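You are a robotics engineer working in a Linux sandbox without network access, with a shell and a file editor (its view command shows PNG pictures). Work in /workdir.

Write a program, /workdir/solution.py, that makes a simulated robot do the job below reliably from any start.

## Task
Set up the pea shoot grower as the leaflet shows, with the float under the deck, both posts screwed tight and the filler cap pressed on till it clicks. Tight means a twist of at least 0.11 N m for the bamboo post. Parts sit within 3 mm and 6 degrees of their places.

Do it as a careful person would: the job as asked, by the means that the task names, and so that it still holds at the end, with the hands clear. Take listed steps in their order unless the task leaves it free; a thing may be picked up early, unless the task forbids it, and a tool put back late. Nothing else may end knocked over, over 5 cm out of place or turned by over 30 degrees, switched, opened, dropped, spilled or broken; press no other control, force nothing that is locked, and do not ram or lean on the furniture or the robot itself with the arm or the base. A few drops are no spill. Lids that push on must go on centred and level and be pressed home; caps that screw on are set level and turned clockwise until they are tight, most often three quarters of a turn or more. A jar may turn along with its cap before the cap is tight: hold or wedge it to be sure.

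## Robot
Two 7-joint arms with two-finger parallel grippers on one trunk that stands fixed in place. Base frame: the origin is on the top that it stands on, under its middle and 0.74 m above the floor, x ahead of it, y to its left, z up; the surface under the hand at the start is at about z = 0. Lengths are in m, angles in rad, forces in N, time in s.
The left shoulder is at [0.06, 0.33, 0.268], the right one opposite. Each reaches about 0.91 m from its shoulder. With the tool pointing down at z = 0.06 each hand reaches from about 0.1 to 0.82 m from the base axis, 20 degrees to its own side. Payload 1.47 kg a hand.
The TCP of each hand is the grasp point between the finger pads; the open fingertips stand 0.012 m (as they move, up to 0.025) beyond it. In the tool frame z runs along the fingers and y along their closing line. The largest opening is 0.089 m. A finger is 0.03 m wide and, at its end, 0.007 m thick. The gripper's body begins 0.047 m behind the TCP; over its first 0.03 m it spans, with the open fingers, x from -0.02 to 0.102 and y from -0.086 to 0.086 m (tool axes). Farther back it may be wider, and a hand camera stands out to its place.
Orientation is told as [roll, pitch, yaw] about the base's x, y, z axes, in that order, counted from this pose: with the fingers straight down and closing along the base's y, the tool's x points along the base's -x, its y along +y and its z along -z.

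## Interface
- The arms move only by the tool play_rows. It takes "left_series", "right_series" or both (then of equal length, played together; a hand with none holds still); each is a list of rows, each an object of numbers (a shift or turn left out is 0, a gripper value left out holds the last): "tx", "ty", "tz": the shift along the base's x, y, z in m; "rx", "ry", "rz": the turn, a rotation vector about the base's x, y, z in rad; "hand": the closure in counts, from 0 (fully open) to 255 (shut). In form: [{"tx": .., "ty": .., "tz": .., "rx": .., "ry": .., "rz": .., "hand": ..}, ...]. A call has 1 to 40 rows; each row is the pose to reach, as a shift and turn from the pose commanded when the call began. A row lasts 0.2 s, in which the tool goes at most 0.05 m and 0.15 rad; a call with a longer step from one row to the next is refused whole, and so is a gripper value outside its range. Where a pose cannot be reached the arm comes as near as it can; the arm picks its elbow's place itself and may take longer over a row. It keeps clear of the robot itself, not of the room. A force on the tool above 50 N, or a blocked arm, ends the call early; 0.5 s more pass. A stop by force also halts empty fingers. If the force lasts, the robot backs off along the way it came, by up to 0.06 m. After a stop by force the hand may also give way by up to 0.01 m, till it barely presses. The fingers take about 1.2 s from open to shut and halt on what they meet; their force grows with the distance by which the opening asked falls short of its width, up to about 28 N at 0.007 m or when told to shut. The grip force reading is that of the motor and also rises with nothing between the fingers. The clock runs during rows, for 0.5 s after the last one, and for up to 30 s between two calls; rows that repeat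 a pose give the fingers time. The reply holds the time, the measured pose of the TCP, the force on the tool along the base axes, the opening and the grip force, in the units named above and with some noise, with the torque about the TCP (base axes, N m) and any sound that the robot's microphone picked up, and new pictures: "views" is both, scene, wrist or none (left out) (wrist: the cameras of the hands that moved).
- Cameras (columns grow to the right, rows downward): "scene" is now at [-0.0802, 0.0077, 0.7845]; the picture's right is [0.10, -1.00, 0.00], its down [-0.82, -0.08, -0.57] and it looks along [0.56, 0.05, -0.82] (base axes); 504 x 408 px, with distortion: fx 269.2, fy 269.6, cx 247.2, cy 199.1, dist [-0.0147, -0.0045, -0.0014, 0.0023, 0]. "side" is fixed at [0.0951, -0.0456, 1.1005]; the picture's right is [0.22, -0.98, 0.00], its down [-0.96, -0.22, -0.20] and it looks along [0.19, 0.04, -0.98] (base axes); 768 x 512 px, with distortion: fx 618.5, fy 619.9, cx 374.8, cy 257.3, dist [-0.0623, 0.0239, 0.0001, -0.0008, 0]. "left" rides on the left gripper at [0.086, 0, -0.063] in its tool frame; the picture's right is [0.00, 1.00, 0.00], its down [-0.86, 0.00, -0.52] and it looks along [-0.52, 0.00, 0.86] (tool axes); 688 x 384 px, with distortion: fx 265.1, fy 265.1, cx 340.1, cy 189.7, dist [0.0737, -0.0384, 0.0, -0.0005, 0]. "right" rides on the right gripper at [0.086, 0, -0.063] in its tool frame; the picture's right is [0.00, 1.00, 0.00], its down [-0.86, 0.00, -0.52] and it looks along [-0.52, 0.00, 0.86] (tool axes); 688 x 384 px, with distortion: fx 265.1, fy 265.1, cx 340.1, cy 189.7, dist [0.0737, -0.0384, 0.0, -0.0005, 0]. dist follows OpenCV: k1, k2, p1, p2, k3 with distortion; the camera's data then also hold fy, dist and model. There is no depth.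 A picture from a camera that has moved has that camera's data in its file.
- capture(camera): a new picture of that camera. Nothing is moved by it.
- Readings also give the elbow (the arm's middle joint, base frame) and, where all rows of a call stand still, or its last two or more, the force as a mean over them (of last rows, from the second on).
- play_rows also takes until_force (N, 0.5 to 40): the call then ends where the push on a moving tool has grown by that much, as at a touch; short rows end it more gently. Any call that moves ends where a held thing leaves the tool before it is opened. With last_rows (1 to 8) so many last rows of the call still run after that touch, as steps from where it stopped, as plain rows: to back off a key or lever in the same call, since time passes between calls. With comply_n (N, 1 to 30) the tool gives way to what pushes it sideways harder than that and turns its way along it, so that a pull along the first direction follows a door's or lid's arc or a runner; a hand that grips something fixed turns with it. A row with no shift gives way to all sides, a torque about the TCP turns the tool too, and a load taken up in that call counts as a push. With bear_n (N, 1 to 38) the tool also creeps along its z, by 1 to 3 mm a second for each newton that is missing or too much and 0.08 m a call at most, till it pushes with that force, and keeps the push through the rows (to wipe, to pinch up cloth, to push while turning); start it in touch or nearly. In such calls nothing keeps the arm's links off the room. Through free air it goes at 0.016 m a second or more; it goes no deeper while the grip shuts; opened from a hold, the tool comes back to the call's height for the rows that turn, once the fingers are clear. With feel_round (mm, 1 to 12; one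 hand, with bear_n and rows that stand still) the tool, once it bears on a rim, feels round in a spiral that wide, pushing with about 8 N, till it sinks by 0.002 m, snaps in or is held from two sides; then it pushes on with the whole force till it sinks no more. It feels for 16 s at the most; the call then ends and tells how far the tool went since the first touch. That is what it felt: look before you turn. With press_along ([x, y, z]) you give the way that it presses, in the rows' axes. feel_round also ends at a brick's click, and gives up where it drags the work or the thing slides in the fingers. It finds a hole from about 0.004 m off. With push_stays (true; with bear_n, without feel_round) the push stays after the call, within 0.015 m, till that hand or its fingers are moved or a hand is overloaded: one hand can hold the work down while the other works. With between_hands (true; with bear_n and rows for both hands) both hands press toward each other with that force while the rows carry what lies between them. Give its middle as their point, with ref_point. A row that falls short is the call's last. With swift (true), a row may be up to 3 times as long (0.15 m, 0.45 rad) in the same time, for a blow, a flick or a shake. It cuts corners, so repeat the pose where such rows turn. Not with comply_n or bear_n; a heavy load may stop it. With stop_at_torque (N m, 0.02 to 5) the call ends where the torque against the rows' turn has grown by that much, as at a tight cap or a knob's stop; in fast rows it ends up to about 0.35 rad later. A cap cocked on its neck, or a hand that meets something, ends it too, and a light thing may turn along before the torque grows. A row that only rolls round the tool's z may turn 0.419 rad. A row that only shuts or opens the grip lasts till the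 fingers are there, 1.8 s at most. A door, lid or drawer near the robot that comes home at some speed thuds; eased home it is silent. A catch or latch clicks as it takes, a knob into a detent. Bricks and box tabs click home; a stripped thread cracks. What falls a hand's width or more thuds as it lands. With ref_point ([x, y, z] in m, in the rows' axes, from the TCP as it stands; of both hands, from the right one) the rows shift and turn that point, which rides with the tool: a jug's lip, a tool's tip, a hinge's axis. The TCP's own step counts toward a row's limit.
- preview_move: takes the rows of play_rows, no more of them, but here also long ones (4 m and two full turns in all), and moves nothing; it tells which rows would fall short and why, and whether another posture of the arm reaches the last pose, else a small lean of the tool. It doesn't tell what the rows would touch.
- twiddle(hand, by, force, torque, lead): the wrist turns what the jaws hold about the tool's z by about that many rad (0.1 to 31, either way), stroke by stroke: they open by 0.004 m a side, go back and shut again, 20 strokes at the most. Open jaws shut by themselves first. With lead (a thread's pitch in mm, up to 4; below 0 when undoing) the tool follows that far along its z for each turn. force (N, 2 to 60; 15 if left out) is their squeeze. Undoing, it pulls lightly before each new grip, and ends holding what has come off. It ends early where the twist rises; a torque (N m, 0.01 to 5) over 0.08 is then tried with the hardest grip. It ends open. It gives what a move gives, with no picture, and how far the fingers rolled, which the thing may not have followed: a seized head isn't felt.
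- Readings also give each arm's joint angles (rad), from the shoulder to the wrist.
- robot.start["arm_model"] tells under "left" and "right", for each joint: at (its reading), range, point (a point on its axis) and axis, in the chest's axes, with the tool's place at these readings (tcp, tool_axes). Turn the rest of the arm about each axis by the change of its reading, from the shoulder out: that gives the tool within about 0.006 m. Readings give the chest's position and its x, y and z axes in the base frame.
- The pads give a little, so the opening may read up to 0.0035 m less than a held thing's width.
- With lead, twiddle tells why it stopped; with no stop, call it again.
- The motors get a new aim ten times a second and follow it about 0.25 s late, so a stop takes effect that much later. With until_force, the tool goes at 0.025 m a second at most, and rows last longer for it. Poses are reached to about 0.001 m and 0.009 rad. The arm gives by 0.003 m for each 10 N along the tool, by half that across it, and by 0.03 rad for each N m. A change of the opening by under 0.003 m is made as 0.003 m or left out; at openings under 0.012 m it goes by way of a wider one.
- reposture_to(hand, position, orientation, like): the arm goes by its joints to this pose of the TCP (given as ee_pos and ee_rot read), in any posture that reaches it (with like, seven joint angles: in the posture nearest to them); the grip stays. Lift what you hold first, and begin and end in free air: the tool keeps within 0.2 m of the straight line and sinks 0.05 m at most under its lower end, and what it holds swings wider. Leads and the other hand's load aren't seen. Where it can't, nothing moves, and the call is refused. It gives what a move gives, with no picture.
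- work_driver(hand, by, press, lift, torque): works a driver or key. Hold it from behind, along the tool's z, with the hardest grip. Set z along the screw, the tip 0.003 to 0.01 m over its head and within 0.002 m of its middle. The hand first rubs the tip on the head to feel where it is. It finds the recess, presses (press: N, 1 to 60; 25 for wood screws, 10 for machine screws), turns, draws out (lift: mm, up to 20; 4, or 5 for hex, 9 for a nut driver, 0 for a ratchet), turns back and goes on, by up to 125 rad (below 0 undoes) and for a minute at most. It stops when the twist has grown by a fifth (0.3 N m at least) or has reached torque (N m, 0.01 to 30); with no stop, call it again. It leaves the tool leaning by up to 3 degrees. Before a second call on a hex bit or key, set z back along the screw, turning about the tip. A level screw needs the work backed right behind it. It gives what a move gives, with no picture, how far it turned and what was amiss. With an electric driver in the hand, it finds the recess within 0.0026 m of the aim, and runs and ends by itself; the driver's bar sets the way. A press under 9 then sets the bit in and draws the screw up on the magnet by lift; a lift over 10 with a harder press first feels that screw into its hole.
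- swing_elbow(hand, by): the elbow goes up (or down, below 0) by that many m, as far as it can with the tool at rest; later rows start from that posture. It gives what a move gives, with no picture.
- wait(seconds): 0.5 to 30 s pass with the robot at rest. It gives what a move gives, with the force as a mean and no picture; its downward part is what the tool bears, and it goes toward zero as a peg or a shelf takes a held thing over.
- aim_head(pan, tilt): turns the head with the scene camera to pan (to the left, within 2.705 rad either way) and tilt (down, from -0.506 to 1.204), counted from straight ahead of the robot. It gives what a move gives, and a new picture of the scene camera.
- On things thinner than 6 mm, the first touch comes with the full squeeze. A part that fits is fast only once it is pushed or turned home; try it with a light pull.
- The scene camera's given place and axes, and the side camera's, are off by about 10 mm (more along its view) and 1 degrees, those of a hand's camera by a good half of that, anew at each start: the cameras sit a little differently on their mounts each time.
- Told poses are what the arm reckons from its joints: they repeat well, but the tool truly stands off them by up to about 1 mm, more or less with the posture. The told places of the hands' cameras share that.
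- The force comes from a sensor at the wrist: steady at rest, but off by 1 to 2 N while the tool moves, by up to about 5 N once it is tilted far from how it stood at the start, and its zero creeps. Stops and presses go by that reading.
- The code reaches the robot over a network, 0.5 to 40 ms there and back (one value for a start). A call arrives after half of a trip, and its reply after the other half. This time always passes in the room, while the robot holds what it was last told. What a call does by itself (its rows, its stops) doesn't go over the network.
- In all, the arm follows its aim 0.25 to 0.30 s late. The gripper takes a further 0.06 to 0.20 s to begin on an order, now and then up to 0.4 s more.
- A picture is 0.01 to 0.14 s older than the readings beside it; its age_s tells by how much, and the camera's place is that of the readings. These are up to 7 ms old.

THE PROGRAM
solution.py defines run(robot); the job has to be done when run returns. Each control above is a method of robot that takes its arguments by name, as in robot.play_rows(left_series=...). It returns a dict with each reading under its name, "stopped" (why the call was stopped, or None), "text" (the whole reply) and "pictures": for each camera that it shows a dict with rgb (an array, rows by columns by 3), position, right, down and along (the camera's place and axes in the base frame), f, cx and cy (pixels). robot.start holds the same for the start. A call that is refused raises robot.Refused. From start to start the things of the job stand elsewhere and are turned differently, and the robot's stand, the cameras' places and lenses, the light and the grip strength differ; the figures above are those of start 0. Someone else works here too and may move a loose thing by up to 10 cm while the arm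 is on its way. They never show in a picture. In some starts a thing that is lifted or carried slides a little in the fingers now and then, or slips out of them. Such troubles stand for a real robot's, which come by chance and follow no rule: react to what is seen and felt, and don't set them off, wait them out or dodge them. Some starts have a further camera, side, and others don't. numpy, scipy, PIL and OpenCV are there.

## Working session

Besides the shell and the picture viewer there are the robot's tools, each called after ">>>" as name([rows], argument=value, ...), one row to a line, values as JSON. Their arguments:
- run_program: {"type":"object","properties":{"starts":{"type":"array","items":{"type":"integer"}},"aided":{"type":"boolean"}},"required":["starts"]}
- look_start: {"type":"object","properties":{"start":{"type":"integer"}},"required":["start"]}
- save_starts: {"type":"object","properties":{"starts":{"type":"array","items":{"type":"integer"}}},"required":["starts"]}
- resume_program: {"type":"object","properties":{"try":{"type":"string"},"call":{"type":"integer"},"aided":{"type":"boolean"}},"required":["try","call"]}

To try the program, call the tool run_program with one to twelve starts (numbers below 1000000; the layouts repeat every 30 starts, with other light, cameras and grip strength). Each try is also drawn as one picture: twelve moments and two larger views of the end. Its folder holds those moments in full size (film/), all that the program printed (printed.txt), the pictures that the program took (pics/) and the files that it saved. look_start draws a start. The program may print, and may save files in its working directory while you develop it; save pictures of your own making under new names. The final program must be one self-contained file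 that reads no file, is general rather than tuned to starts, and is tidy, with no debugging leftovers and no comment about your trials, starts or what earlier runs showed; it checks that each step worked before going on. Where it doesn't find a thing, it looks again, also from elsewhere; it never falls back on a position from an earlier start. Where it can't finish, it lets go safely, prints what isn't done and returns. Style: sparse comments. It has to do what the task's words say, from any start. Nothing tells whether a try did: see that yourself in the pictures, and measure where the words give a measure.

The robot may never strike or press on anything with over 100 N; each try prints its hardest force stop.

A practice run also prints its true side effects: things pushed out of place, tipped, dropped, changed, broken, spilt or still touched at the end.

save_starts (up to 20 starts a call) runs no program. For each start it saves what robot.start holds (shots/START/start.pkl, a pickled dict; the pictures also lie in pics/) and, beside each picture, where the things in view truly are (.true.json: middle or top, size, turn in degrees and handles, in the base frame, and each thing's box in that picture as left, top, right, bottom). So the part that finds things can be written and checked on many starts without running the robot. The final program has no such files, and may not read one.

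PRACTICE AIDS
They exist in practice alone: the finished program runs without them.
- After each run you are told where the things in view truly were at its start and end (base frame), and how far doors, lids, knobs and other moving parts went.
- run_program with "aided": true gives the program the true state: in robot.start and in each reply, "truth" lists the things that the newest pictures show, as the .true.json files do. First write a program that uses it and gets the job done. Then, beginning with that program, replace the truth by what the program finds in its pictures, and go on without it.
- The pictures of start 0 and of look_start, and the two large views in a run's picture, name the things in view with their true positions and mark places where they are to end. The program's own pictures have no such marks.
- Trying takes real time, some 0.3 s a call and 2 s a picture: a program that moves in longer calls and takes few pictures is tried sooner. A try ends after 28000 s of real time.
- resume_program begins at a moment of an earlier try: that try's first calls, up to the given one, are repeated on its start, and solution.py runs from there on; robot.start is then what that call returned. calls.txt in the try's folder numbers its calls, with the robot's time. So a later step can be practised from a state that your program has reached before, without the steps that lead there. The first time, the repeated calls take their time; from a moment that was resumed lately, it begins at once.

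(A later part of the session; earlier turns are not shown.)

```bash
cd /workdir; cat src/40_arm.py src/50_plan.py
```

```text
OPEN = 0.0888
GRID = np.r_[[MM] * 3, [np.radians(0.5)] * 3]
ROW_KEYS = ("tx", "ty", "tz", "rx", "ry", "rz")


class Failed(Exception):
    pass


def posed(numbers):
    return frame(numbers[:3], Rotation.from_euler("xyz", numbers[3:]).as_matrix() @ DOWN)


def facing(T):
    return heading(T[:3, :3] @ DOWN)


def turn_between(A, B):
    return Rotation.from_matrix(B[:3, :3] @ A[:3, :3].T).as_rotvec()


class Arm:
    def __init__(self, robot, side):
        self.robot, self.side = robot, side
        self.sign = 1 if side == "left" else -1
        self.shoulder = np.array([0.06, 0.33 * self.sign])
        self.mount, self.bias, self.wood, self.heard = np.zeros(6), np.zeros(6), None, ""
        self.read(robot.start)

    def read(self, reply):
        self.reply = reply
        self.told = np.r_[self.reading("ee_pos"), self.reading("ee_rot")]
        self.opening = float(self.reading("width"))
        self.heard += str(reply.get("heard") or "")
        return reply

    def reading(self, name):
        return np.array(self.reply[f"{self.side}_{name}"], float)

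    @property
    def pose(self):
        return nudged(posed(self.told), self.bias, self.told[:3])

    def azimuth(self, p):
        return np.arctan2(p[1] - self.shoulder[1], p[0] - self.shoulder[0])

    def twist(self, T):
        """About the last joint's angle: zero when the camera faces the arm's own shoulder."""
        return wrap(facing(T) - self.azimuth(T[:3, 3]) - np.pi)

    def between(self, A, B, stride):
        """Poses along the line from A to B, turning the way that the wrist's range allows."""
        t = np.linspace(0, 1, 101)[:, None]
        p = A[:3, 3] + t * (B[:3, 3] - A[:3, 3])
        twists = self.twist(A), self.twist(B)
        yaw = self.azimuth(p.T)[:, None] + np.pi + twists[0] + t * (twists[1] - twists[0])
        leans = [Rotation.from_matrix(spin(-UP * facing(T)) @ T[:3, :3] @ DOWN).as_rotvec() for T in (A, B)]
        turns = Rotation.from_rotvec(yaw * UP) * Rotation.from_rotvec(leans[0] + t * (leans[1] - leans[0]))
        steps = np.maximum(np.linalg.norm(np.diff(p, axis=0), axis=1) / stride, (turns[1:] * turns[:-1].inv()).magnitude() / 0.12)
        run = np.r_[0, np.cumsum(steps + 1e-9)]
        at = np.interp(np.linspace(0, run[-1], int(np.ceil(run[-1] - 1e-3)) + 1)[1:-1], run, t[:, 0])
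        return [frame(A[:3, 3] + s * (B[:3, 3] - A[:3, 3]), R @ DOWN) for s, R in zip(at, Slerp(t[:, 0], turns)(np.r_[at, 1]).as_matrix())] + [B]

    def rows(self, poses):
        here, turn, rows = self.pose, np.zeros(3), []
        for T in poses:
            short = turn_between(here, T)
            turn = min(short, short - 2 * np.pi * unit(short), key=lambda r: np.linalg.norm(r - turn))
            rows.append(dict(zip(ROW_KEYS, map(float, np.r_[T[:3, 3] - here[:3, 3], turn]))))
        return rows

    def play(self, rows, **options):
        """Tells whether the tool met the force asked for; any other stop is a failure."""
        stopped = self.read(self.robot.play_rows(**{self.side + "_series": rows}, **options))["stopped"]
        if stopped and "as was asked" not in stopped:
            raise Failed(stopped)
        return bool(stopped)

    def follow(self, poses, opening=None, views=None, **options):
        while poses:
            turned = np.cumsum([np.linalg.norm(turn_between(A, B)) for A, B in zip([self.pose] + poses, poses)])
            n = min(40, np.searchsorted(turned, 2.8))
            rows, poses = self.rows(poses[:n]), poses[n:]
            if opening is not None:
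                rows[0]["hand"] = self.counts(opening)
            if self.play(rows, **({"views": views} if views and not poses else {}), **options):
                return True
            if poses:
                poses = self.between(self.pose, poses[0], 0.04) + poses[1:]
        return False

    def move(self, *targets, stride=0.04, hold=0, **options):
        """Goes through the targets. Tells whether a touch ended the move."""
        poses = []
        for A, B in zip((self.pose,) + targets, targets):
            poses += self.between(A, B, stride) + [B]
        return self.follow(poses[:-1] + [poses[-1]] * hold, **options)

    def snapped(self, T, point=np.zeros(3)):
        """The pose that the motors can hold and that best puts the tool's point where T has it."""
        T = nudged(T, -self.bias, T[:3, 3])
        angles = wrap(Rotation.from_matrix(T[:3, :3] @ DOWN).as_euler("xyz") - self.told[3:])
        S = posed(np.r_[0, 0, 0, self.told[3:] + np.round(angles / GRID[3:]) * GRID[3:]])
        S[:3, 3] = self.told[:3] + np.round((apply(T, point) - apply(S, point) - self.told[:3]) / MM) * MM
        return nudged(S, self.bias, S[:3, 3])

    def reaches(self, *targets):
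        poses = []
        for A, B in zip((self.pose,) + targets, targets):
            poses += self.between(A, B, 0.04)[::-5][::-1]
        reply = self.robot.preview_move(**{self.side + "_series": self.rows(poses[-40:])})
        if 'every row' not in reply['text']: print('  preview', reply['text'][:300])  #D
        return not any("fall short" in key and value for key, value in reply.items())

    @staticmethod
    def counts(opening):
        return int(np.clip(round((OPEN - opening) / OPEN * 255), 0, 255))

    def grip(self, opening):
        self.play([{"hand": self.counts(opening)}, {}])

    def holds(self, hold):
        return abs(self.opening - hold.width) < 0.004 and self.reading("gripper_force") > 0.7

    def look(self, *targets, **options):
        """Moves, comes to rest and takes a picture with the hand's camera."""
        self.move(*(targets or [self.pose]), hold=2, views="wrist", **options)
        pictures = self.reply.get("pictures") or {}
        picture = pictures.get(self.side) or self.robot.capture(camera=self.side)["pictures"][self.side]
        view = View(picture, self.mount, self.opening)
        view.wood = self.wood
        self.bias = np.r_[view.tool[:3, 3] - self.told[:3], turn_between(posed(self.told), view.tool)]
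        keep_view(self, picture)  #D
        return view

    def unwind(self):
        """Brings the arm into its plain posture, elbow up, over its own side of the table."""
        joints = self.reading("joint angles")
        if abs(self.sign * joints[6] - self.twist(self.pose)) > 2 or abs(self.twist(self.pose)) > 2.9 or abs(self.told[1]) > 0.55:
            self.read(self.robot.reposture_to(hand=self.side, position=[0.36, 0.36 * self.sign, 0.33], orientation=[0, 0, 0.6 * self.sign],
                                              like=[0, -0.4, 0, 2.1, 0, 1.4, -2.5]))

    def viewpoint(self, x, y, z, yaw, lean=0.0, ahead=0.0):
        """A pose given for the left arm, mirrored for the right; ahead swings the fingers forward."""
        return frame((x, y * self.sign, z), spin([0, -ahead, 0]) @ tool_axes(yaw * self.sign, lean))


class Thing:
    def __init__(self, part, pose):
        self.part, self.look, self.pose = part, part, pose


class Body:
    """Convex solids that ride with the tool."""

    def __init__(self, solids):
        planes = [np.unique(np.round(ConvexHull(s).equations, 5), axis=0) for s in solids]
        self.planes, self.first = np.vstack(planes), np.cumsum([0] + [len(p) for p in planes[:-1]])
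        self.corners = np.vstack(solids)
        self.low, self.high = self.corners.min(0) - 0.03, self.corners.max(0) + 0.03

    def clearance(self, T, cloud, floor=0.0):
        q = apply(inverse(T), cloud)
        q = q[((q > self.low) & (q < self.high)).all(1)]
        nearest = np.maximum.reduceat(q @ self.planes[:, :3].T + self.planes[:, 3], self.first, axis=1).min(initial=0.03)
        return min(nearest, apply(T, self.corners)[:, 2].min() - floor)


def palm_solids(opening):
    w = opening / MM / 2
    return [box(-10, 10, -w - 47, w + 47, -75, -42), np.r_[box(-24, 28, -52, 52, -46, -45), box(-38, 38, -55, 55, -145, -95)],
            box(-56, -30, -17, 17, -122, -78), box(20, 110, -20, 20, -105, -50), box(-52, 52, -52, 52, -330, -145)]


class Hold:
    """Where a part is gripped: the point that the fingertips reach, its width there and the opening to ask (mm)."""

    def __init__(self, point, width, shut=0.0, turns=(0.0,)):
        self.point, self.width, self.shut, self.turns = np.array(point) * MM, width * MM, shut * MM, turns
        self.wide, self.loose = self.width + 0.018, self.width + 0.008

    def grasp(self, turn, lean):
        """The tool's pose in the part's frame."""
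        R = tool_axes(turn, lean)
        pads = self.point + UP * (0.008 * np.cos(lean) + (0 if self.shut else self.dip(lean)))
        return frame(pads - R[:, 2] * (fingertip(self.width) - 0.008), R)

    @staticmethod
    def dip(lean):
        """How much lower the fingertips' corners reach when the tool leans."""
        return min(0.016 * abs(np.sin(lean)), 0.005)


BALANCED = np.arctan2(-NECK[1], -NECK[0]) + np.pi / 2
HOLDS = {FLOAT: Hold((0, 0, 58), 5), CAP: Hold((0, 0, 2.5), 31), POST: Hold((0, 0, 90), 22), POT: Hold((0, 0, 47), 54),
         SEEDLING: Hold((0, 0, 40), 36, 33), DOME: Hold((0, 0, 66.5), 17.5), RAIL: Hold((-20, 0, 1.5), 24),
         DECK: Hold((*NECK, 8.5), 22, turns=[BALANCED + half + off for half in (0, np.pi) for off in (0, -0.4, 0.4)])}


def strain(arm, T):
    """How awkward a tool pose is for the arm; infinite where it is out of reach."""
    wrist = T[:3, 3] - 0.27 * T[:3, 2] - np.r_[arm.shoulder, 0.268]
    near, twist = np.linalg.norm(wrist[:2]), abs(arm.twist(T))
    if near < 0.185 or np.linalg.norm(wrist) > 0.71 or twist > 2.85:
        return np.inf
    return max(0.215 - near, 0) * 30 + max(twist - 2.3, 0) * 2 + 0.03 * twist


def ranked_poses(arm, part, pose, grasp, opening, cloud):
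    """The tool poses that hold the part at pose in that grasp, with their costs, best first."""
    fingers, palm = Body(finger_solids(opening)), Body(palm_solids(opening))
    cloud = cloud[np.linalg.norm(cloud[:, :2] - pose[:2, 3], axis=1) < 0.3]
    ranked = []
    for k in range(part.ways):
        T = pose @ flat(0, 0, 0, 2 * np.pi * k / part.ways) @ grasp
        cost = strain(arm, T)
        if cost < np.inf:
            close, wide = fingers.clearance(T, cloud, -0.004), palm.clearance(T, cloud, 0.012)
            if close > 0.0005 and wide > 0.003:
                ranked.append((cost + 2 * max(1 - close / 0.006, 0) + 2 * max(1 - wide / 0.02, 0), T))
    return sorted(ranked, key=lambda r: r[0])


def route(arm, goal, cloud, opening, load=()):
    """Waypoints up, across and down to goal, crossing at the least height that is clear."""
    here = arm.pose
    body = Body(finger_solids(opening) + palm_solids(opening) + list(load))
    for height in np.arange(min(here[2, 3], goal[2, 3]), 0.42, 0.015):
        A, B = (moved(T, z=max(height - T[2, 3], 0)) for T in (here, goal))
        if all(body.clearance(T, cloud, 0.015) > 0.016 for T in [A] + arm.between(A, B, 0.02)):
            break
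    return [T for T, other in ((A, here), (B, goal)) if T[2, 3] > other[2, 3] + MM] + [goal]
```

```bash
cd /workdir; cat src/60_job.py
```

```text
class Step:
    """A part and its seat on the part of an earlier step.

    Heights above the seat (mm): hover, at which it is carried there; touch, at which it first bears;
    rim, which the fingertips cannot pass."""

    def __init__(self, part, on, seat, hover, touch=0.0, rim=-np.inf):
        self.part, self.on, self.seat = part, on, frame(np.array(seat) * MM)
        self.hover, self.touch, self.rim = hover * MM, touch * MM, rim * MM

    def fall(self, grasp):
        """How far above the seat the part has to be let go."""
        return max(self.rim - tips(grasp, HOLDS[self.part].width), 0.0)


BASE = Step(TROUGH, None, (0, 0, 0), 0)
LID = Step(DECK, BASE, (0, 0, 64), 36)
POTS = [Step(POT, LID, (*xy, -39), 53) for xy in POT_SEATS]
STEPS = ([Step(FLOAT, BASE, (*STEM, 8), 31), LID, Step(CAP, LID, (*NECK, 12.5), 22, touch=7.7)]
         + [Step(POST, BASE, (*xy, 72), 26, touch=3.4) for xy in STUDS] + POTS
         + [Step(SEEDLING, pot, (0, 0, 3.5), 62, rim=54) for pot in POTS]
         + [Step(DOME, pot, (0, 0, 44), 42) for pot in POTS] + [Step(RAIL, BASE, (0, STUDS[0][1], 188), 26)])

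PARK = (0.36, 0.40, 0.33, 0.6)
OVER_MIDDLE = [(0.34, 0.02, 0.28, 0.0, -0.4), (0.38, 0.0, 0.30, 2.6, -0.3)]
OVER_TRAY = [(0.40, 0.33, 0.28, 2.9), (0.33, 0.36, 0.28, 1.57, -0.4)]
AT_LEAFLET = [(0.44, 0.12, 0.28, 0.1, 0, 0.2), (0.44, -0.06, 0.21, -0.2), (0.44, -0.03, 0.21, 0.4, 0, 0.45), (0.46, -0.04, 0.26, 0.9, 0, 0.1),
              (0.47, 0.0, 0.22, 1.57, 0, 0.5), (0.46, 0.1, 0.28, 2.2, 0, 0.6), (0.46, 0.03, 0.22, 2.7, 0, 0.8)]
KIT = {"left": (DECK, RAIL, FLOAT, CAP, POST), "right": (POT, SEEDLING, DOME)}
HEIGHTS = {DECK: (0.020, 0.003), RAIL: (0.012, 0.003)}


class Job:
    def __init__(self, robot):
        self.robot = robot
        self.arms = [Arm(robot, "left"), Arm(robot, "right")]
        self.arm, self.load = self.arms[1], None
        self.loose, self.fitted, self.board = [], {}, np.zeros((0, 3))

    def things(self, without=None):
        return [t for t in list(self.fitted.values()) + self.loose if t is not without]

    def cloud(self, without=None):
        return np.vstack([self.board] + [apply(t.pose, t.part.cloud) for t in self.things(without)])

    def seat(self, step):
        return self.fitted[step.on].pose @ step.seat

    def way(self, goal, opening=0.0):
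        solids = [apply(self.load.held, s) for s in self.load.part.bulk] if self.load else []
        return route(self.arm, goal, self.cloud(self.load), max(self.arm.opening, opening), solids)

    def visit(self, goal, opening=OPEN):
        return self.arm.look(*self.way(goal, opening), opening=opening)

    def park(self):
        self.arm.move(*self.way(self.arm.viewpoint(*PARK)))

    def use(self, arm):
        if arm is not self.arm:
            self.park()
            self.arm = arm

    def prepare(self):
        """Calibrates each hand's camera and finds the leaflet, the trough and the parts."""
        for arm in self.arms:
            arm.unwind()
        self.arms[0].move(self.arms[0].viewpoint(*PARK))
        for arm in self.arms[::-1]:
            self.use(arm)
            views = [arm.look(arm.viewpoint(*p)) for p in OVER_MIDDLE[:1] + AT_LEAFLET + OVER_TRAY]
            arm.mount, doubt, marks = solve_mount(views)
            print('MOUNT', arm.side, arm.mount * 1000, doubt * 1000, len(marks))  #D
            self.board = max(self.board, leaning_board(marks), key=len)
            arm.wood = wood_tone(views[:1] + views[-2:])
            for view in views:
                view.wood = arm.wood
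            self.level(self.find_trough(views[:1]) or self.find_trough(self.overview(OVER_MIDDLE)))
            for view in views:
                view.remount(arm.mount)
            self.survey(views[-2:])
        self.inspect()

    def overview(self, viewpoints):
        return [self.visit(self.arm.viewpoint(*p)) for p in viewpoints]

    def find_trough(self, views):
        """Searches for the trough; returns the views if they show it."""
        for T in search(TROUGH, views, standing(TROUGH, 0), (0.12, 0.55, -0.3, 0.35)):
            self.fitted.setdefault(BASE, Thing(TROUGH, T))
            self.shift(BASE, moved(T, z=-T[2, 3]))
            return views

    def level(self, views):
        """Corrects the camera's place along the fingers so that the trough stands on the table."""
        if not views:
            raise Failed("the trough was not found")
        T, share = fit(TROUGH, self.fitted[BASE].pose, views, [0.003, 0.003, 0.002, 0, 0, 0.02])
        print('  level', show(T), 'share %.2f' % share)  #D
        self.arm.mount[:3] += CAMERA[2, :3] * np.clip(T[2, 3], -0.003, 0.003) / -views[0].tool[2, 2]

    def survey(self, views):
        """Finds the parts of the present arm's tray that are still loose."""
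        kit, sign = KIT[self.arm.side], self.arm.sign
        self.loose = [t for t in self.loose if t.part not in kit]
        for part in kit:
            count = sum(step.part is part and step not in self.fitted for step in STEPS)
            if count:
                rests = [T for z in HEIGHTS.get(part, (0.004,)) for T in standing(part, z)]
                clear = [view.without(t for t in self.things() if not t.part.round or t not in self.loose) for view in views]
                self.loose += [Thing(part, T) for T in search(part, clear, rests, (0.1, 0.6, *sorted((-0.05 * sign, 0.68 * sign))), count)]
        print('  loose', *['\n    %s %s' % (t.part.name, show(t.pose)) for t in self.loose if t.part in kit])  #D

    def shift(self, step, pose):
        """Moves a fitted part, and all that rests on it, to where it was seen."""
        change = pose @ inverse(self.fitted[step].pose)
        self.fitted[step].pose = pose
        for other, thing in self.fitted.items():
            if other.on is step:
                self.shift(other, change @ thing.pose)

    def uncovered(self, view, step):
        """The view without the fitted parts that may cover this one."""
        return view.without(t for s, t in self.fitted.items() if s not in (step, step.on) and t.part not in (TROUGH, DECK, FLOAT))

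    def track(self, step, view, slack=0.001):
        """Updates the places of a fitted part and of those under it. Tells how well the trough was seen."""
        seen = self.track(step.on, view, slack) if step.on else None
        thing = self.fitted[step]
        start = thing.pose if step.on else moved(thing.pose, z=-thing.pose[2, 3])
        T, share = fit(thing.look, start, [self.uncovered(view, step)],
                       [slack, slack, 0 if step.on else MM / 2, 0, 0, 0 if thing.part.round else 6 * slack], (4 + 1000 * slack, 3, 2, 2))
        print('  track', thing.part.name, show(inverse(self.seat(step)) @ T if step.on else T), 'share %.2f' % share, 'moved %.1f' % (gap(T, thing.pose) * 1000))  #D
        if share > 0.5 and gap(T, thing.pose) < 3 * slack:
            self.shift(step, T)
        return share if seen is None else seen

    def inspect(self):
        """Looks straight down on the trough and updates its place."""
        for _ in range(2):
            trough = self.fitted[BASE].pose
            body, cloud, poses = Body(finger_solids(OPEN) + palm_solids(OPEN)), self.cloud(), []
            for k, height in product((1, 3), (0.27, 0.3, 0.33, 0.36)):
                R = tool_axes(heading(trough) + k * np.pi / 2, -0.5)
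                T = frame(trough[:3, 3] + UP * height - R @ CAMERA[:3, 3], R)
                poses.append((strain(self.arm, T) + 10 * height + 9 * (body.clearance(T, cloud) < 0.016), T))
            poses = [T for _, T in sorted(poses, key=lambda p: p[0])]
            view = self.visit(next((T for T in poses if self.arm.reaches(T)), poses[0]))
            if self.track(LID if LID in self.fitted else BASE, view, 0.004) > 0.5:
                return view
            self.find_trough([view]) or self.find_trough(self.overview(OVER_MIDDLE))
        raise Failed("the trough was not found")

    def plan(self, step, thing):
        """Picks the arm, and the tool's poses for taking the thing and for letting it go."""
        hold, cloud = HOLDS[thing.part], self.cloud(thing)
        for arm in sorted(self.arms, key=lambda a: np.linalg.norm(thing.pose[:2, 3] - a.shoulder)):
            plans = []
            for turn, lean in product(hold.turns, (0, 0.15, -0.15, 0.3, -0.3, 0.45)):
                grasp = hold.grasp(turn, lean)
                seat = moved(self.seat(step), z=step.fall(grasp))
                picks = ranked_poses(arm, thing.part, thing.pose, grasp, hold.wide, cloud)
                places = ranked_poses(arm, thing.part, seat, grasp, hold.loose, cloud) if picks else []
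                odd = 2 * abs(lean) + 3 * abs(np.sin(turn - hold.turns[0]))
                plans += [(a + b + odd + 0.04 * abs(arm.twist(A) - arm.twist(B)), A, B) for (a, A), (b, B) in product(picks[:6], places[:6])]
            if plans:
                self.use(arm)
            plans.sort(key=lambda p: p[0])
            for cost, A, B in plans[::1 + len(plans) // 15]:
                print('  plan %.2f' % cost, arm.side, show(A @ frame(R=DOWN)), show(B @ frame(R=DOWN)))  #D
                if arm.reaches(moved(A, z=0.06), A, moved(B, z=step.hover), B):
                    return A, B
        raise Failed("no way to take it")

    def over(self, thing, tool):
        """The tool raised until its fingertips are clear of the thing."""
        top = apply(thing.pose, thing.part.corners)[:, 2].max()
        return moved(tool, z=np.round(top + 0.022 - tips(tool, HOLDS[thing.part].width), 3))

    def take(self, thing, tool):
        arm, part, hold = self.arm, thing.part, HOLDS[thing.part]
        grasp = inverse(thing.pose) @ tool
        view = self.visit(self.over(thing, tool), hold.wide)
        turn = 0 if part.round else 0.02
        T, share = fit(part, thing.pose, [view], [0.003, 0.003, 0.001, turn, turn, turn], (8, 5, 3, 2, 2))
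        colour = colour_score(part, T, [view])
        print('  close look', show(T), 'share %.2f colour %.2f moved %.1f' % (share, colour, gap(T, thing.pose) * 1000))  #D
        if share < 0.4 or gap(T, thing.pose) > 0.008:
            raise Failed("it is no longer where it was seen")
        thing.pose = thing.home = T
        tool = arm.snapped(T @ grasp)
        arm.move(moved(tool, z=arm.pose[2, 3] - tool[2, 3] - 0.012))
        if arm.move(arm.snapped(T @ grasp), stride=0.004, until_force=4):
            raise Failed("the fingers met something")
        arm.grip(hold.shut)
        if not arm.holds(hold):
            raise Failed("the fingers did not close on it")
        thing.held = inverse(arm.pose) @ T
        thing.held[1, 3] -= apply(thing.held, hold.point)[1]
        self.load, arm.heard = thing, ""

    def see_load(self, view):
        """Finds the held part in the picture: it may have slid or swung between the pads."""
        thing, axes = self.load, view.tool[:3, :3]
        T = view.tool @ thing.held
        pivot = apply(T, HOLDS[thing.part].point + UP * 0.008)
        slack, best, pose = [MM, MM / 2, MM, 0.01, 0.03, 0.01 * (not thing.part.round)], 0.0, T
        for x, z, pitch in product((0,), (0, 0.005), (0,) if thing.part.round else (0, -0.08, 0.08)):
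            guess, share = fit(thing.part, nudged(T, np.r_[axes @ [x, 0, z], axes[:, 1] * pitch], pivot), [view], slack, (8, 5, 3, 2, 2), pivot, axes)
            if share > best + 0.08:
                best, pose = share, guess
            if best > 0.75:
                break
        held = inverse(view.tool) @ pose
        print('  in hand', ((held @ inverse(thing.held)) @ np.r_[apply(inverse(view.tool), pivot), 1] - np.r_[apply(inverse(view.tool), pivot), 1])[:3].round(4) * 1000, np.degrees(turn_between(thing.held, held)).round(1), 'share %.2f' % best)  #D
        if best < 0.4:
            raise Failed("it is not in the fingers as it should be")
        thing.pose, thing.held = pose, held

    def aim(self, seat):
        """The tool pose that has the held part at the seat."""
        part, held = self.load.part, self.load.held
        off, period = wrap(heading(self.arm.pose @ held) - heading(seat)), 2 * np.pi / part.ways
        tool = seat @ flat(0, 0, 0, off if part.round else np.round(off / period) * period) @ inverse(held)
        return self.arm.snapped(tool, held[:3, 3])

    def lower(self, seat, past=0.003):
        """Lowers the held part until it bears. Tells how far it then is above the seat."""
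        arm, tool = self.arm, self.aim(seat)
        arm.move(moved(tool, z=np.round(arm.pose[2, 3] - tool[2, 3], 3)))
        arm.move(moved(self.aim(seat), z=-past), stride=0.0015, until_force=3.5)
        print('  lowered to', show(inverse(seat) @ arm.pose @ self.load.held))  #D
        return (arm.pose @ self.load.held)[2, 3] - seat[2, 3]

    def bring(self, step, tool):
        arm = self.arm
        view = arm.look(*self.way(moved(tool, z=step.hover - step.fall(inverse(self.load.held)))), stride=0.03)
        for _ in range(4):
            self.see_load(view)
            self.track(step.on, view.without([self.load]))
            hover = self.aim(moved(self.seat(step), z=step.hover))
            if gap(hover, arm.pose) < 0.005 and np.linalg.norm(turn_between(hover, arm.pose)) < 0.04:
                fall = step.fall(inverse(self.load.held))
                if self.lower(moved(self.seat(step), z=fall + step.touch), 0 if fall else 0.003) < 0.0028:
                    return
                arm.move(moved(arm.pose, z=hover[2, 3] - arm.pose[2, 3]), stride=0.01)
            view = arm.look(hover)
        raise Failed("it does not go onto its seat")

    def release(self):
        """Opens the fingers and looks from above the part."""
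        arm, thing, self.load = self.arm, self.load, None
        thing.pose = arm.pose @ thing.held
        arm.grip(HOLDS[thing.part].loose)
        return arm.look(moved(self.over(thing, arm.pose), z=0.015), stride=0.015)

    def press(self):
        for force in (14, 20, 26):
            if "snap" not in self.arm.heard:
                self.arm.play([{}] * 6, bear_n=force, press_along=[0, 0, -1])
        self.arm.move(moved(self.arm.pose, z=np.round(max(self.arm.reading("contact_force")[2] - 2, 0) * 0.0003, 3)))
        if "snap" not in self.arm.heard:
            raise Failed("it did not click")

    def screw(self, step):
        hold, post = HOLDS[POST], self.fitted[step]

        def grasp(arm):
            seat = moved(self.seat(step), z=step.touch)
            return flat(*seat[:3, 3], arm.azimuth(seat[:3, 3]) + np.pi + 1.3) @ hold.grasp(0, 0)

        self.use(min(self.arms, key=lambda a: strain(a, grasp(a)) + (a is not self.arm)))
        arm = self.arm
        self.track(BASE, self.visit(self.over(post, grasp(arm)), hold.wide))
        tool = arm.snapped(grasp(arm))
        arm.move(moved(tool, z=arm.pose[2, 3] - tool[2, 3] - 0.012))
        if arm.move(arm.snapped(grasp(arm)), stride=0.004, until_force=4):
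            raise Failed("the fingers met something")
        reply = arm.read(self.robot.twiddle(hand=arm.side, by=28.8, force=30, torque=0.17, lead=1.25))
        view = arm.look(moved(self.over(post, arm.pose), z=0.015), stride=0.015)
        if "torque" not in (reply["stopped"] or "") or reply["fingers rolled"] < 10:
            raise Failed("it did not tighten")
        return view

    def confirm(self, step, view, lift=0.0):
        """Checks in the picture that the part sits on its seat."""
        thing = self.fitted[step]
        self.track(step.on, view, 0.002)
        seat, clear = moved(self.seat(step), z=lift), self.uncovered(view, step)
        off = wrap(heading(thing.pose) - heading(seat))
        seat = seat @ flat(0, 0, 0, np.pi * (thing.part.ways == 2 and abs(off) > np.pi / 2))
        T, share = fit(thing.look, seat, [clear], [0.002, 0.002, MM, 0.02, 0.02, 0.01 * (not thing.part.round)])
        print('  CHECK free', show(inverse(seat) @ T), 'share %.2f' % share)  #D
        T, share = fit(thing.look, seat, [clear], [0.002, 0.002, 0, 0, 0, 0.01 * (not thing.part.round)])
        print('  CHECK flat', show(inverse(seat) @ T), 'share %.2f colour %.2f' % (share, colour_score(thing.look, T, [clear])))  #D
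        thing.pose = T if share > 0.5 and gap(T, seat) < 0.003 else seat

    def install(self, step):
        thing = min((t for t in self.loose if t.part is step.part), key=lambda t: abs(t.pose[1, 3]), default=None)
        if thing is None:
            raise Failed("it was not found")
        pick, place = self.plan(step, thing)
        self.take(thing, pick)
        self.bring(step, place)
        if step.part is CAP:
            self.press()
        view = self.release()
        self.loose.remove(thing)
        self.fitted[step], thing.look = thing, SEATED.get(step.part, step.part)
        if step.part is POST:
            self.confirm(step, view, step.touch)
            view = self.screw(step)
        self.confirm(step, self.inspect() if step.part in (FLOAT, DECK) else view)

    def let_go(self):
        """Takes a part that is still held back to where it stood, and lifts the hand clear."""
        arm, thing = self.arm, self.load
        if thing and arm.holds(HOLDS[thing.part]):
            home = thing.home @ inverse(thing.held)
            arm.move(*self.way(moved(home, z=0.025)), stride=0.03)
            self.lower(thing.home, 0.006)
            self.release()
        else:
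            self.load = None
            if thing is None and arm.opening < 0.06:
                arm.grip(arm.opening + 0.008)
            arm.move(moved(arm.pose, z=0.05), stride=0.015)

    def look_again(self, step):
        self.use(next(arm for arm in self.arms if step.part in KIT[arm.side]))
        self.inspect()
        self.survey(self.overview(OVER_TRAY))

    def work(self, step):
        for attempt in range(4):
            try:
                if attempt:
                    self.look_again(step)
                return self.install(step)
            except (Failed, self.robot.Refused) as trouble:
                print(f"{step.part.name}: {trouble}")
                builtins.print(f"t{self.arm.reply['t']:.0f} {step.part.name}: {trouble}"[:70])  #D
                self.let_go()
                if step in self.fitted:
                    raise
        raise Failed(f"gave up on the {step.part.name}")


def run(robot):
    job, todo = Job(robot), list(STEPS)
    try:
        job.prepare()
        while todo:
            print('==', todo[0].part.name)  #D
            dump(job)  #D
            job.work(todo[0])
            todo.pop(0)
    except (Failed, robot.Refused) as trouble:
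        print(f"Stopped: {trouble}. Not done: {', '.join(step.part.name for step in todo)}.")
        say(f"Stopped: {trouble}. Not done: {len(todo)}")  #D
    job.park()
```

```bash
cd /workdir; cat dev/head.py dev/lib.py dev/build.py dev/sum.py dev/log.sh dev/mont.py; ls runs; ls runs/016_start38
```

```text
import pickle, time, builtins, traceback
np.set_printoptions(linewidth=220, suppress=True, precision=4)
_log = None
_shots = []
def print(*a):
    global _log
    _log = _log or open('log.txt', 'w')
    _log.write(' '.join(map(str, a)) + '\n'); _log.flush()
def say(*a):
    print(*a); builtins.print(*a)
def show(T):
    return '[%.1f %.1f %.1f | yaw %.1f tilt %.2f,%.2f]' % (*(T[:3, 3] * 1000), np.degrees(heading(T)), *np.degrees(T[:2, 2]))
def keep_view(arm, picture):
    print('  view', len(_shots), arm.side, 'bias', np.round(arm.bias * 1000, 1))
    _shots.append((str(len(_shots)), arm.side, picture, {k: v for k, v in arm.reply.items() if k != 'pictures'}, arm.mount))
class Spy:
    def __init__(s, robot): s._r = robot; s.start = robot.start; s.Refused = robot.Refused; s.n = 0
    def __getattr__(s, name):
        f = getattr(s._r, name)
        def call(**k):
            s.n += 1
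            r = f(**k)
            if name in ('preview_move', 'capture'): return r
            h = k.get('hand') or ('left' if 'left_series' in k else 'right')
            o = {a: (len(b) if a.endswith('series') else b) for a, b in k.items()}
            plain = ('ee_pos', 'ee_rot', 'contact_force', 'torque', 'width', 'gripper_force', 'joint angles', 'elbow', 'mean force', "tool's z of")
            extra = {a: b for a, b in r.items() if a not in ('t', 'text', 'pictures', 'truth', 'chest position', 'chest axes', 'head pan, tilt') and not a.endswith(plain) and b is not None}
            print('#%d t%.0f' % (s.n, r['t']), name, o, '->', r[h + '_ee_pos'], r[h + '_ee_rot'], 'F', r.get(h + '_mean force', r[h + '_contact_force']), 'M', r[h + '_torque'], 'w', r[h + '_width'], r[h + '_gripper_force'], 'j', np.round(r[h + '_joint angles'], 1), extra or '')
            return r
        return call
_states = {}
def dump(job):
    ix = lambda s: -1 if s is BASE else STEPS.index(s)
    _states[job.robot.n] = dict(fitted=[(ix(s), t.pose) for s, t in job.fitted.items()], loose=[(t.part.name, t.pose) for t in job.loose], board=job.board[::3].astype('f4'),
                                arms=[(a.mount.copy(), a.wood, a.bias.copy()) for a in job.arms], arm=job.arms.index(job.arm), views=len(_shots))
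    print('STATE', job.robot.n); pickle.dump(_states, open('states.pkl', 'wb'))
def restore(robot, n, st):
    job = Job(robot); robot.n = n; P = {p.name: p for p in HOLDS}
    for i, T in st['fitted']:
        s = BASE if i < 0 else STEPS[i]; job.fitted[s] = Thing(s.part, T); job.fitted[s].look = SEATED.get(s.part, s.part)
    job.loose = [Thing(P[k], T) for k, T in st['loose']]; job.board = st['board'].astype(float); job.arm = job.arms[st['arm']]
    for a, (m, w, b) in zip(job.arms, st['arms']): a.mount, a.wood, a.bias = m, w, b
    return job
import sys, glob, pickle, json, time
sys.path.insert(0, '/workdir/dev')
for f in sorted(glob.glob('/workdir/src/*.py')):
    exec(compile(''.join(l if not l.rstrip().endswith('#D') else '\n' for l in open(f)), f, 'exec'))
np.set_printoptions(linewidth=220, suppress=True, precision=2)
from truth import truth
def show(T): return '[%.1f %.1f %.1f | yaw %.1f tilt %.2f,%.2f]' % (*(T[:3, 3] * 1000), np.degrees(heading(T)), *np.degrees(T[:2, 2]))
NAMES = {'grower trough': TROUGH, 'water float': FLOAT, 'pot deck': DECK, 'plant pot': POT, 'seedling': SEEDLING, 'seedling dome': DOME, 'bamboo rail': RAIL, 'filler cap': CAP, 'bamboo post': POST}
def true_things(st):
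    out = []
    for t in truth(st % 30):
        if t['name'] not in NAMES: continue
        p = NAMES[t['name']]; T = flat(*t['centre'][:2], t['foot_top_z'][0], np.radians(t['yaw']))
        if p is TROUGH: T = T @ frame((0, -0.015, 0))
        out.append((p, T))
    return out
def load(run):
    S = pickle.load(open(f'/workdir/runs/{run}/shots.pkl', 'rb'))
    M = {}
    for l in open(f'/workdir/runs/{run}/log.txt'):
        if l.startswith('MOUNT'): M[l.split()[1]] = np.array(l[l.index('[') + 1:l.index(']')].split(), float) / 1000
    V = []
    for s in S:
        v = View(s[2], M.get(s[1], s[4]), s[3][s[1] + '_width']); v.side = s[1]; v.reply = s[3]; V.append(v)
    return V
def draw(v, items, scale=1.1, tag=''):
    im = cv2.resize(np.ascontiguousarray(v.rgb[:, :, ::-1]), None, fx=scale, fy=scale, interpolation=cv2.INTER_CUBIC)
    for part, T in items:
        P, px, n = outline(part, T, v)
        for p in (px + 0.5) * scale - 0.5: cv2.circle(im, tuple(np.round(p * 16).astype(int)), 8, (0, 0, 255), -1, cv2.LINE_AA, 4)
    im = np.ascontiguousarray(im[::-1, ::-1]); cv2.putText(im, str(tag), (5, 20), 0, 0.6, (0, 255, 255), 2)
    return im
def sheet(ims, cols=2, out='/workdir/tmp/a.png'):
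    ims = list(ims)
    while len(ims) % cols: ims.append(ims[0] * 0)
    cv2.imwrite(out, np.vstack([np.hstack(ims[i:i + cols]) for i in range(0, len(ims), cols)]))
def load(run):
    S = pickle.load(open(f'/workdir/runs/{run}/shots.pkl', 'rb')); V = []
    try: st = pickle.load(open(f'/workdir/runs/{run}/states.pkl', 'rb')); st = st[min(st)]['arms']
    except OSError: st = None
    M = {l.split()[1]: np.array(l[l.index('[') + 1:l.index(']')].split(), float) / 1000 for l in open(f'/workdir/runs/{run}/log.txt') if l.startswith('MOUNT')}
    for s in S:
        k = int(s[1] == 'right')
        v = View(s[2], st[k][0] if st else M.get(s[1], s[4]), s[3][s[1] + '_width']); v.side = s[1]; v.reply = s[3]; v.wood = st[k][1] if st else None; V.append(v)
    return V
def states(run): return list(pickle.load(open(f'/workdir/runs/{run}/states.pkl', 'rb')).values())
def crop(v, p, items=(), half=(66, 66), s=3, tag='', gain=1.0):
    c = v.project(np.array(p)); x0, y0 = np.round(c - half)
    Mx = np.array([[s, 0, -x0 * s + (s - 1) / 2], [0, s, -y0 * s + (s - 1) / 2]], float)
    im = cv2.warpAffine(np.ascontiguousarray(v.rgb[:, :, ::-1]), Mx, (int(2 * half[0] * s), int(2 * half[1] * s)), flags=cv2.INTER_CUBIC)
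    im = (255 * (im / 255.) ** (1 / gain)).astype(np.uint8)
    for part, T in items:
        P, px, n = outline(part, T, v, 5)
        for q in px @ Mx[:, :2].T + Mx[:, 2]: cv2.circle(im, tuple(np.round(q * 16).astype(int)), 20, (0, 0, 255), -1, cv2.LINE_AA, 4)
    im = np.ascontiguousarray(im[::-1, ::-1]); cv2.putText(im, str(tag), (3, 15), 0, 0.5, (0, 255, 255), 1)
    return im
import sys, glob, re
src = [open(f).read() for f in sorted(glob.glob('/workdir/src/*.py'))]
if len(sys.argv) > 1 and sys.argv[1] == 'final':
    text = ''.join(l for l in ''.join(src).splitlines(True) if not l.rstrip().endswith('#D'))
else:
    text = src[0] + open('/workdir/dev/head.py').read() + ''.join(src[1:])
    if len(sys.argv) > 1: text += '\n\n' + open(sys.argv[1]).read()
    text += '''

_run = run
def run(robot):
    t0 = time.time()
    try:
        _run(Spy(robot))
    except Exception:
        say(traceback.format_exc())
    finally:
        pickle.dump(_shots, open('shots.pkl', 'wb')); say('real %.0f cpu %.0f' % (time.time() - t0, time.process_time()))
'''
open('/workdir/solution.py', 'w').write(text)
compile(text, 'solution.py', 'exec')
import sys, re
for run in sys.argv[1:]:
    print('#####', run); line = ''
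    for l in open(f'/workdir/runs/{run}/log.txt'):
        l = l.rstrip()
        if l.startswith('=='): print(line); line = l[3:7]
        elif l.startswith('  close look'): line += ' cl %s/%s/%s' % re.search(r'share (\S+) colour (\S+) moved (\S+)', l).groups()
        elif l.startswith('  in hand'): line += ' ih ' + re.sub(r'\s+', ' ', l[10:]).replace('share ', '').replace('[ ', '[').replace(' ]', ']')
        elif l.startswith('  lowered'): line += ' lo ' + l[13:].split('|')[0].strip() + ']'
        elif l.startswith('  CHECK flat'): line += ' CK ' + l[13:].split('|')[0].strip()[:-4] + '] %s/%s' % re.search(r'share (\S+) colour (\S+)', l).groups()
        elif 'twiddle' in l: line += ' TW ' + re.search(r"rolled': ([\d.]+)", l).group(1)
        elif l.startswith('#') and 'heard' in l: line += ' HEARD ' + re.search(r"'heard': '([^']*)", l).group(1) + ('@' + re.search(r"'bear_n': (\d+)", l).group(1) if 'bear_n' in l else '')
        elif l.startswith('  level'): line += ' level ' + l.split()[3] + ' ' + l.split()[-1]
        elif l.startswith('  preview'): line += ' PV'
        elif l[:1].islower() and ':' in l and not l[1].isdigit(): line += ' !!' + l.split(':', 1)[1][:50]
    print(line)
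#!/bin/bash
grep -v -e ' cand ' -e '^left_' -e '^right_' -e '^chest' -e '^head' -e '^t: ' $1/log.txt | sed "s/'stopped': \"stopped in row \([0-9]*\) ([a-z]* hand): the force on the tool changed by as much.*/TOUCH \1/; s/play_rows//; s/'left_series'/L/; s/'right_series'/R/; s/j \[[^]]*\]//; s/'ref_point': \[[^]]*\]/ref/; s/, 'views': 'wrist'//; s/, 'press_along': \[0, 0, -1\]//"
import sys,pickle,cv2,numpy as np
def mont(shots, idx, out, cols=2, scale=1.15, flip=True):
    ims=[]
    for i in idx:
        im=shots[i][2]['rgb'][:,:,::-1]
        if flip: im=im[::-1,::-1]
        im=cv2.resize(np.ascontiguousarray(im),(int(688*scale),int(384*scale)),interpolation=cv2.INTER_CUBIC)
        cv2.putText(im,f'{i} {shots[i][0]}',(5,20),0,0.6,(0,0,255),2); ims.append(im)
    while len(ims)%cols: ims.append(ims[0]*0)
    cv2.imwrite(out,np.vstack([np.hstack(ims[i:i+cols]) for i in range(0,len(ims),cols)]))
if __name__=='__main__':
    s=pickle.load(open(sys.argv[1],'rb'))
    mont(s,eval(sys.argv[2]),'tmp/a.png' if len(sys.argv)<4 else sys.argv[3])
003_start0
004_start0
005_start0
005_start19
005_start24
006_start0
006_start24
006_start7
007_start0
008_start0
009_start0
010_start1
010_start19
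010_start27
011_start0
012_start0
013_start0
014_start0
015_start0
015_start31
015_start32
016_start33
016_start34
016_start35
016_start36
016_start37
016_start38
016_start49
016_start57
calls.txt
film
film.png
log.txt
pics
printed.txt
shots.pkl
solution.py
states.pkl
```

```bash
cd /workdir; for s in 33 34 37 38; do echo "--- $s"; python3 dev/sum.py runs/016_start$s; done
```

```text
--- 33
##### runs/016_start33
--- 34
##### runs/016_start34
--- 37
##### runs/016_start37
--- 38
##### runs/016_start38Traceback (most recent call last):
  File "/workdir/dev/sum.py", line 4, in <module>
    for l in open(f'/workdir/runs/{run}/log.txt'):
             ~~~~^^^^^^^^^^^^^^^^^^^^^^^^^^^^^^^^
FileNotFoundError: [Errno 2] No such file or directory: '/workdir/runs/runs/016_start33/log.txt'
Traceback (most recent call last):
  File "/workdir/dev/sum.py", line 4, in <module>
    for l in open(f'/workdir/runs/{run}/log.txt'):
             ~~~~^^^^^^^^^^^^^^^^^^^^^^^^^^^^^^^^
FileNotFoundError: [Errno 2] No such file or directory: '/workdir/runs/runs/016_start34/log.txt'
Traceback (most recent call last):
  File "/workdir/dev/sum.py", line 4, in <module>
    for l in open(f'/workdir/runs/{run}/log.txt'):
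             ~~~~^^^^^^^^^^^^^^^^^^^^^^^^^^^^^^^^
FileNotFoundError: [Errno 2] No such file or directory: '/workdir/runs/runs/016_start37/log.txt'
Traceback (most recent call last):
  File "/workdir/dev/sum.py", line 4, in <module>
    for l in open(f'/workdir/runs/{run}/log.txt'):
             ~~~~^^^^^^^^^^^^^^^^^^^^^^^^^^^^^^^^
FileNotFoundError: [Errno 2] No such file or directory: '/workdir/runs/runs/016_start38/log.txt'
```

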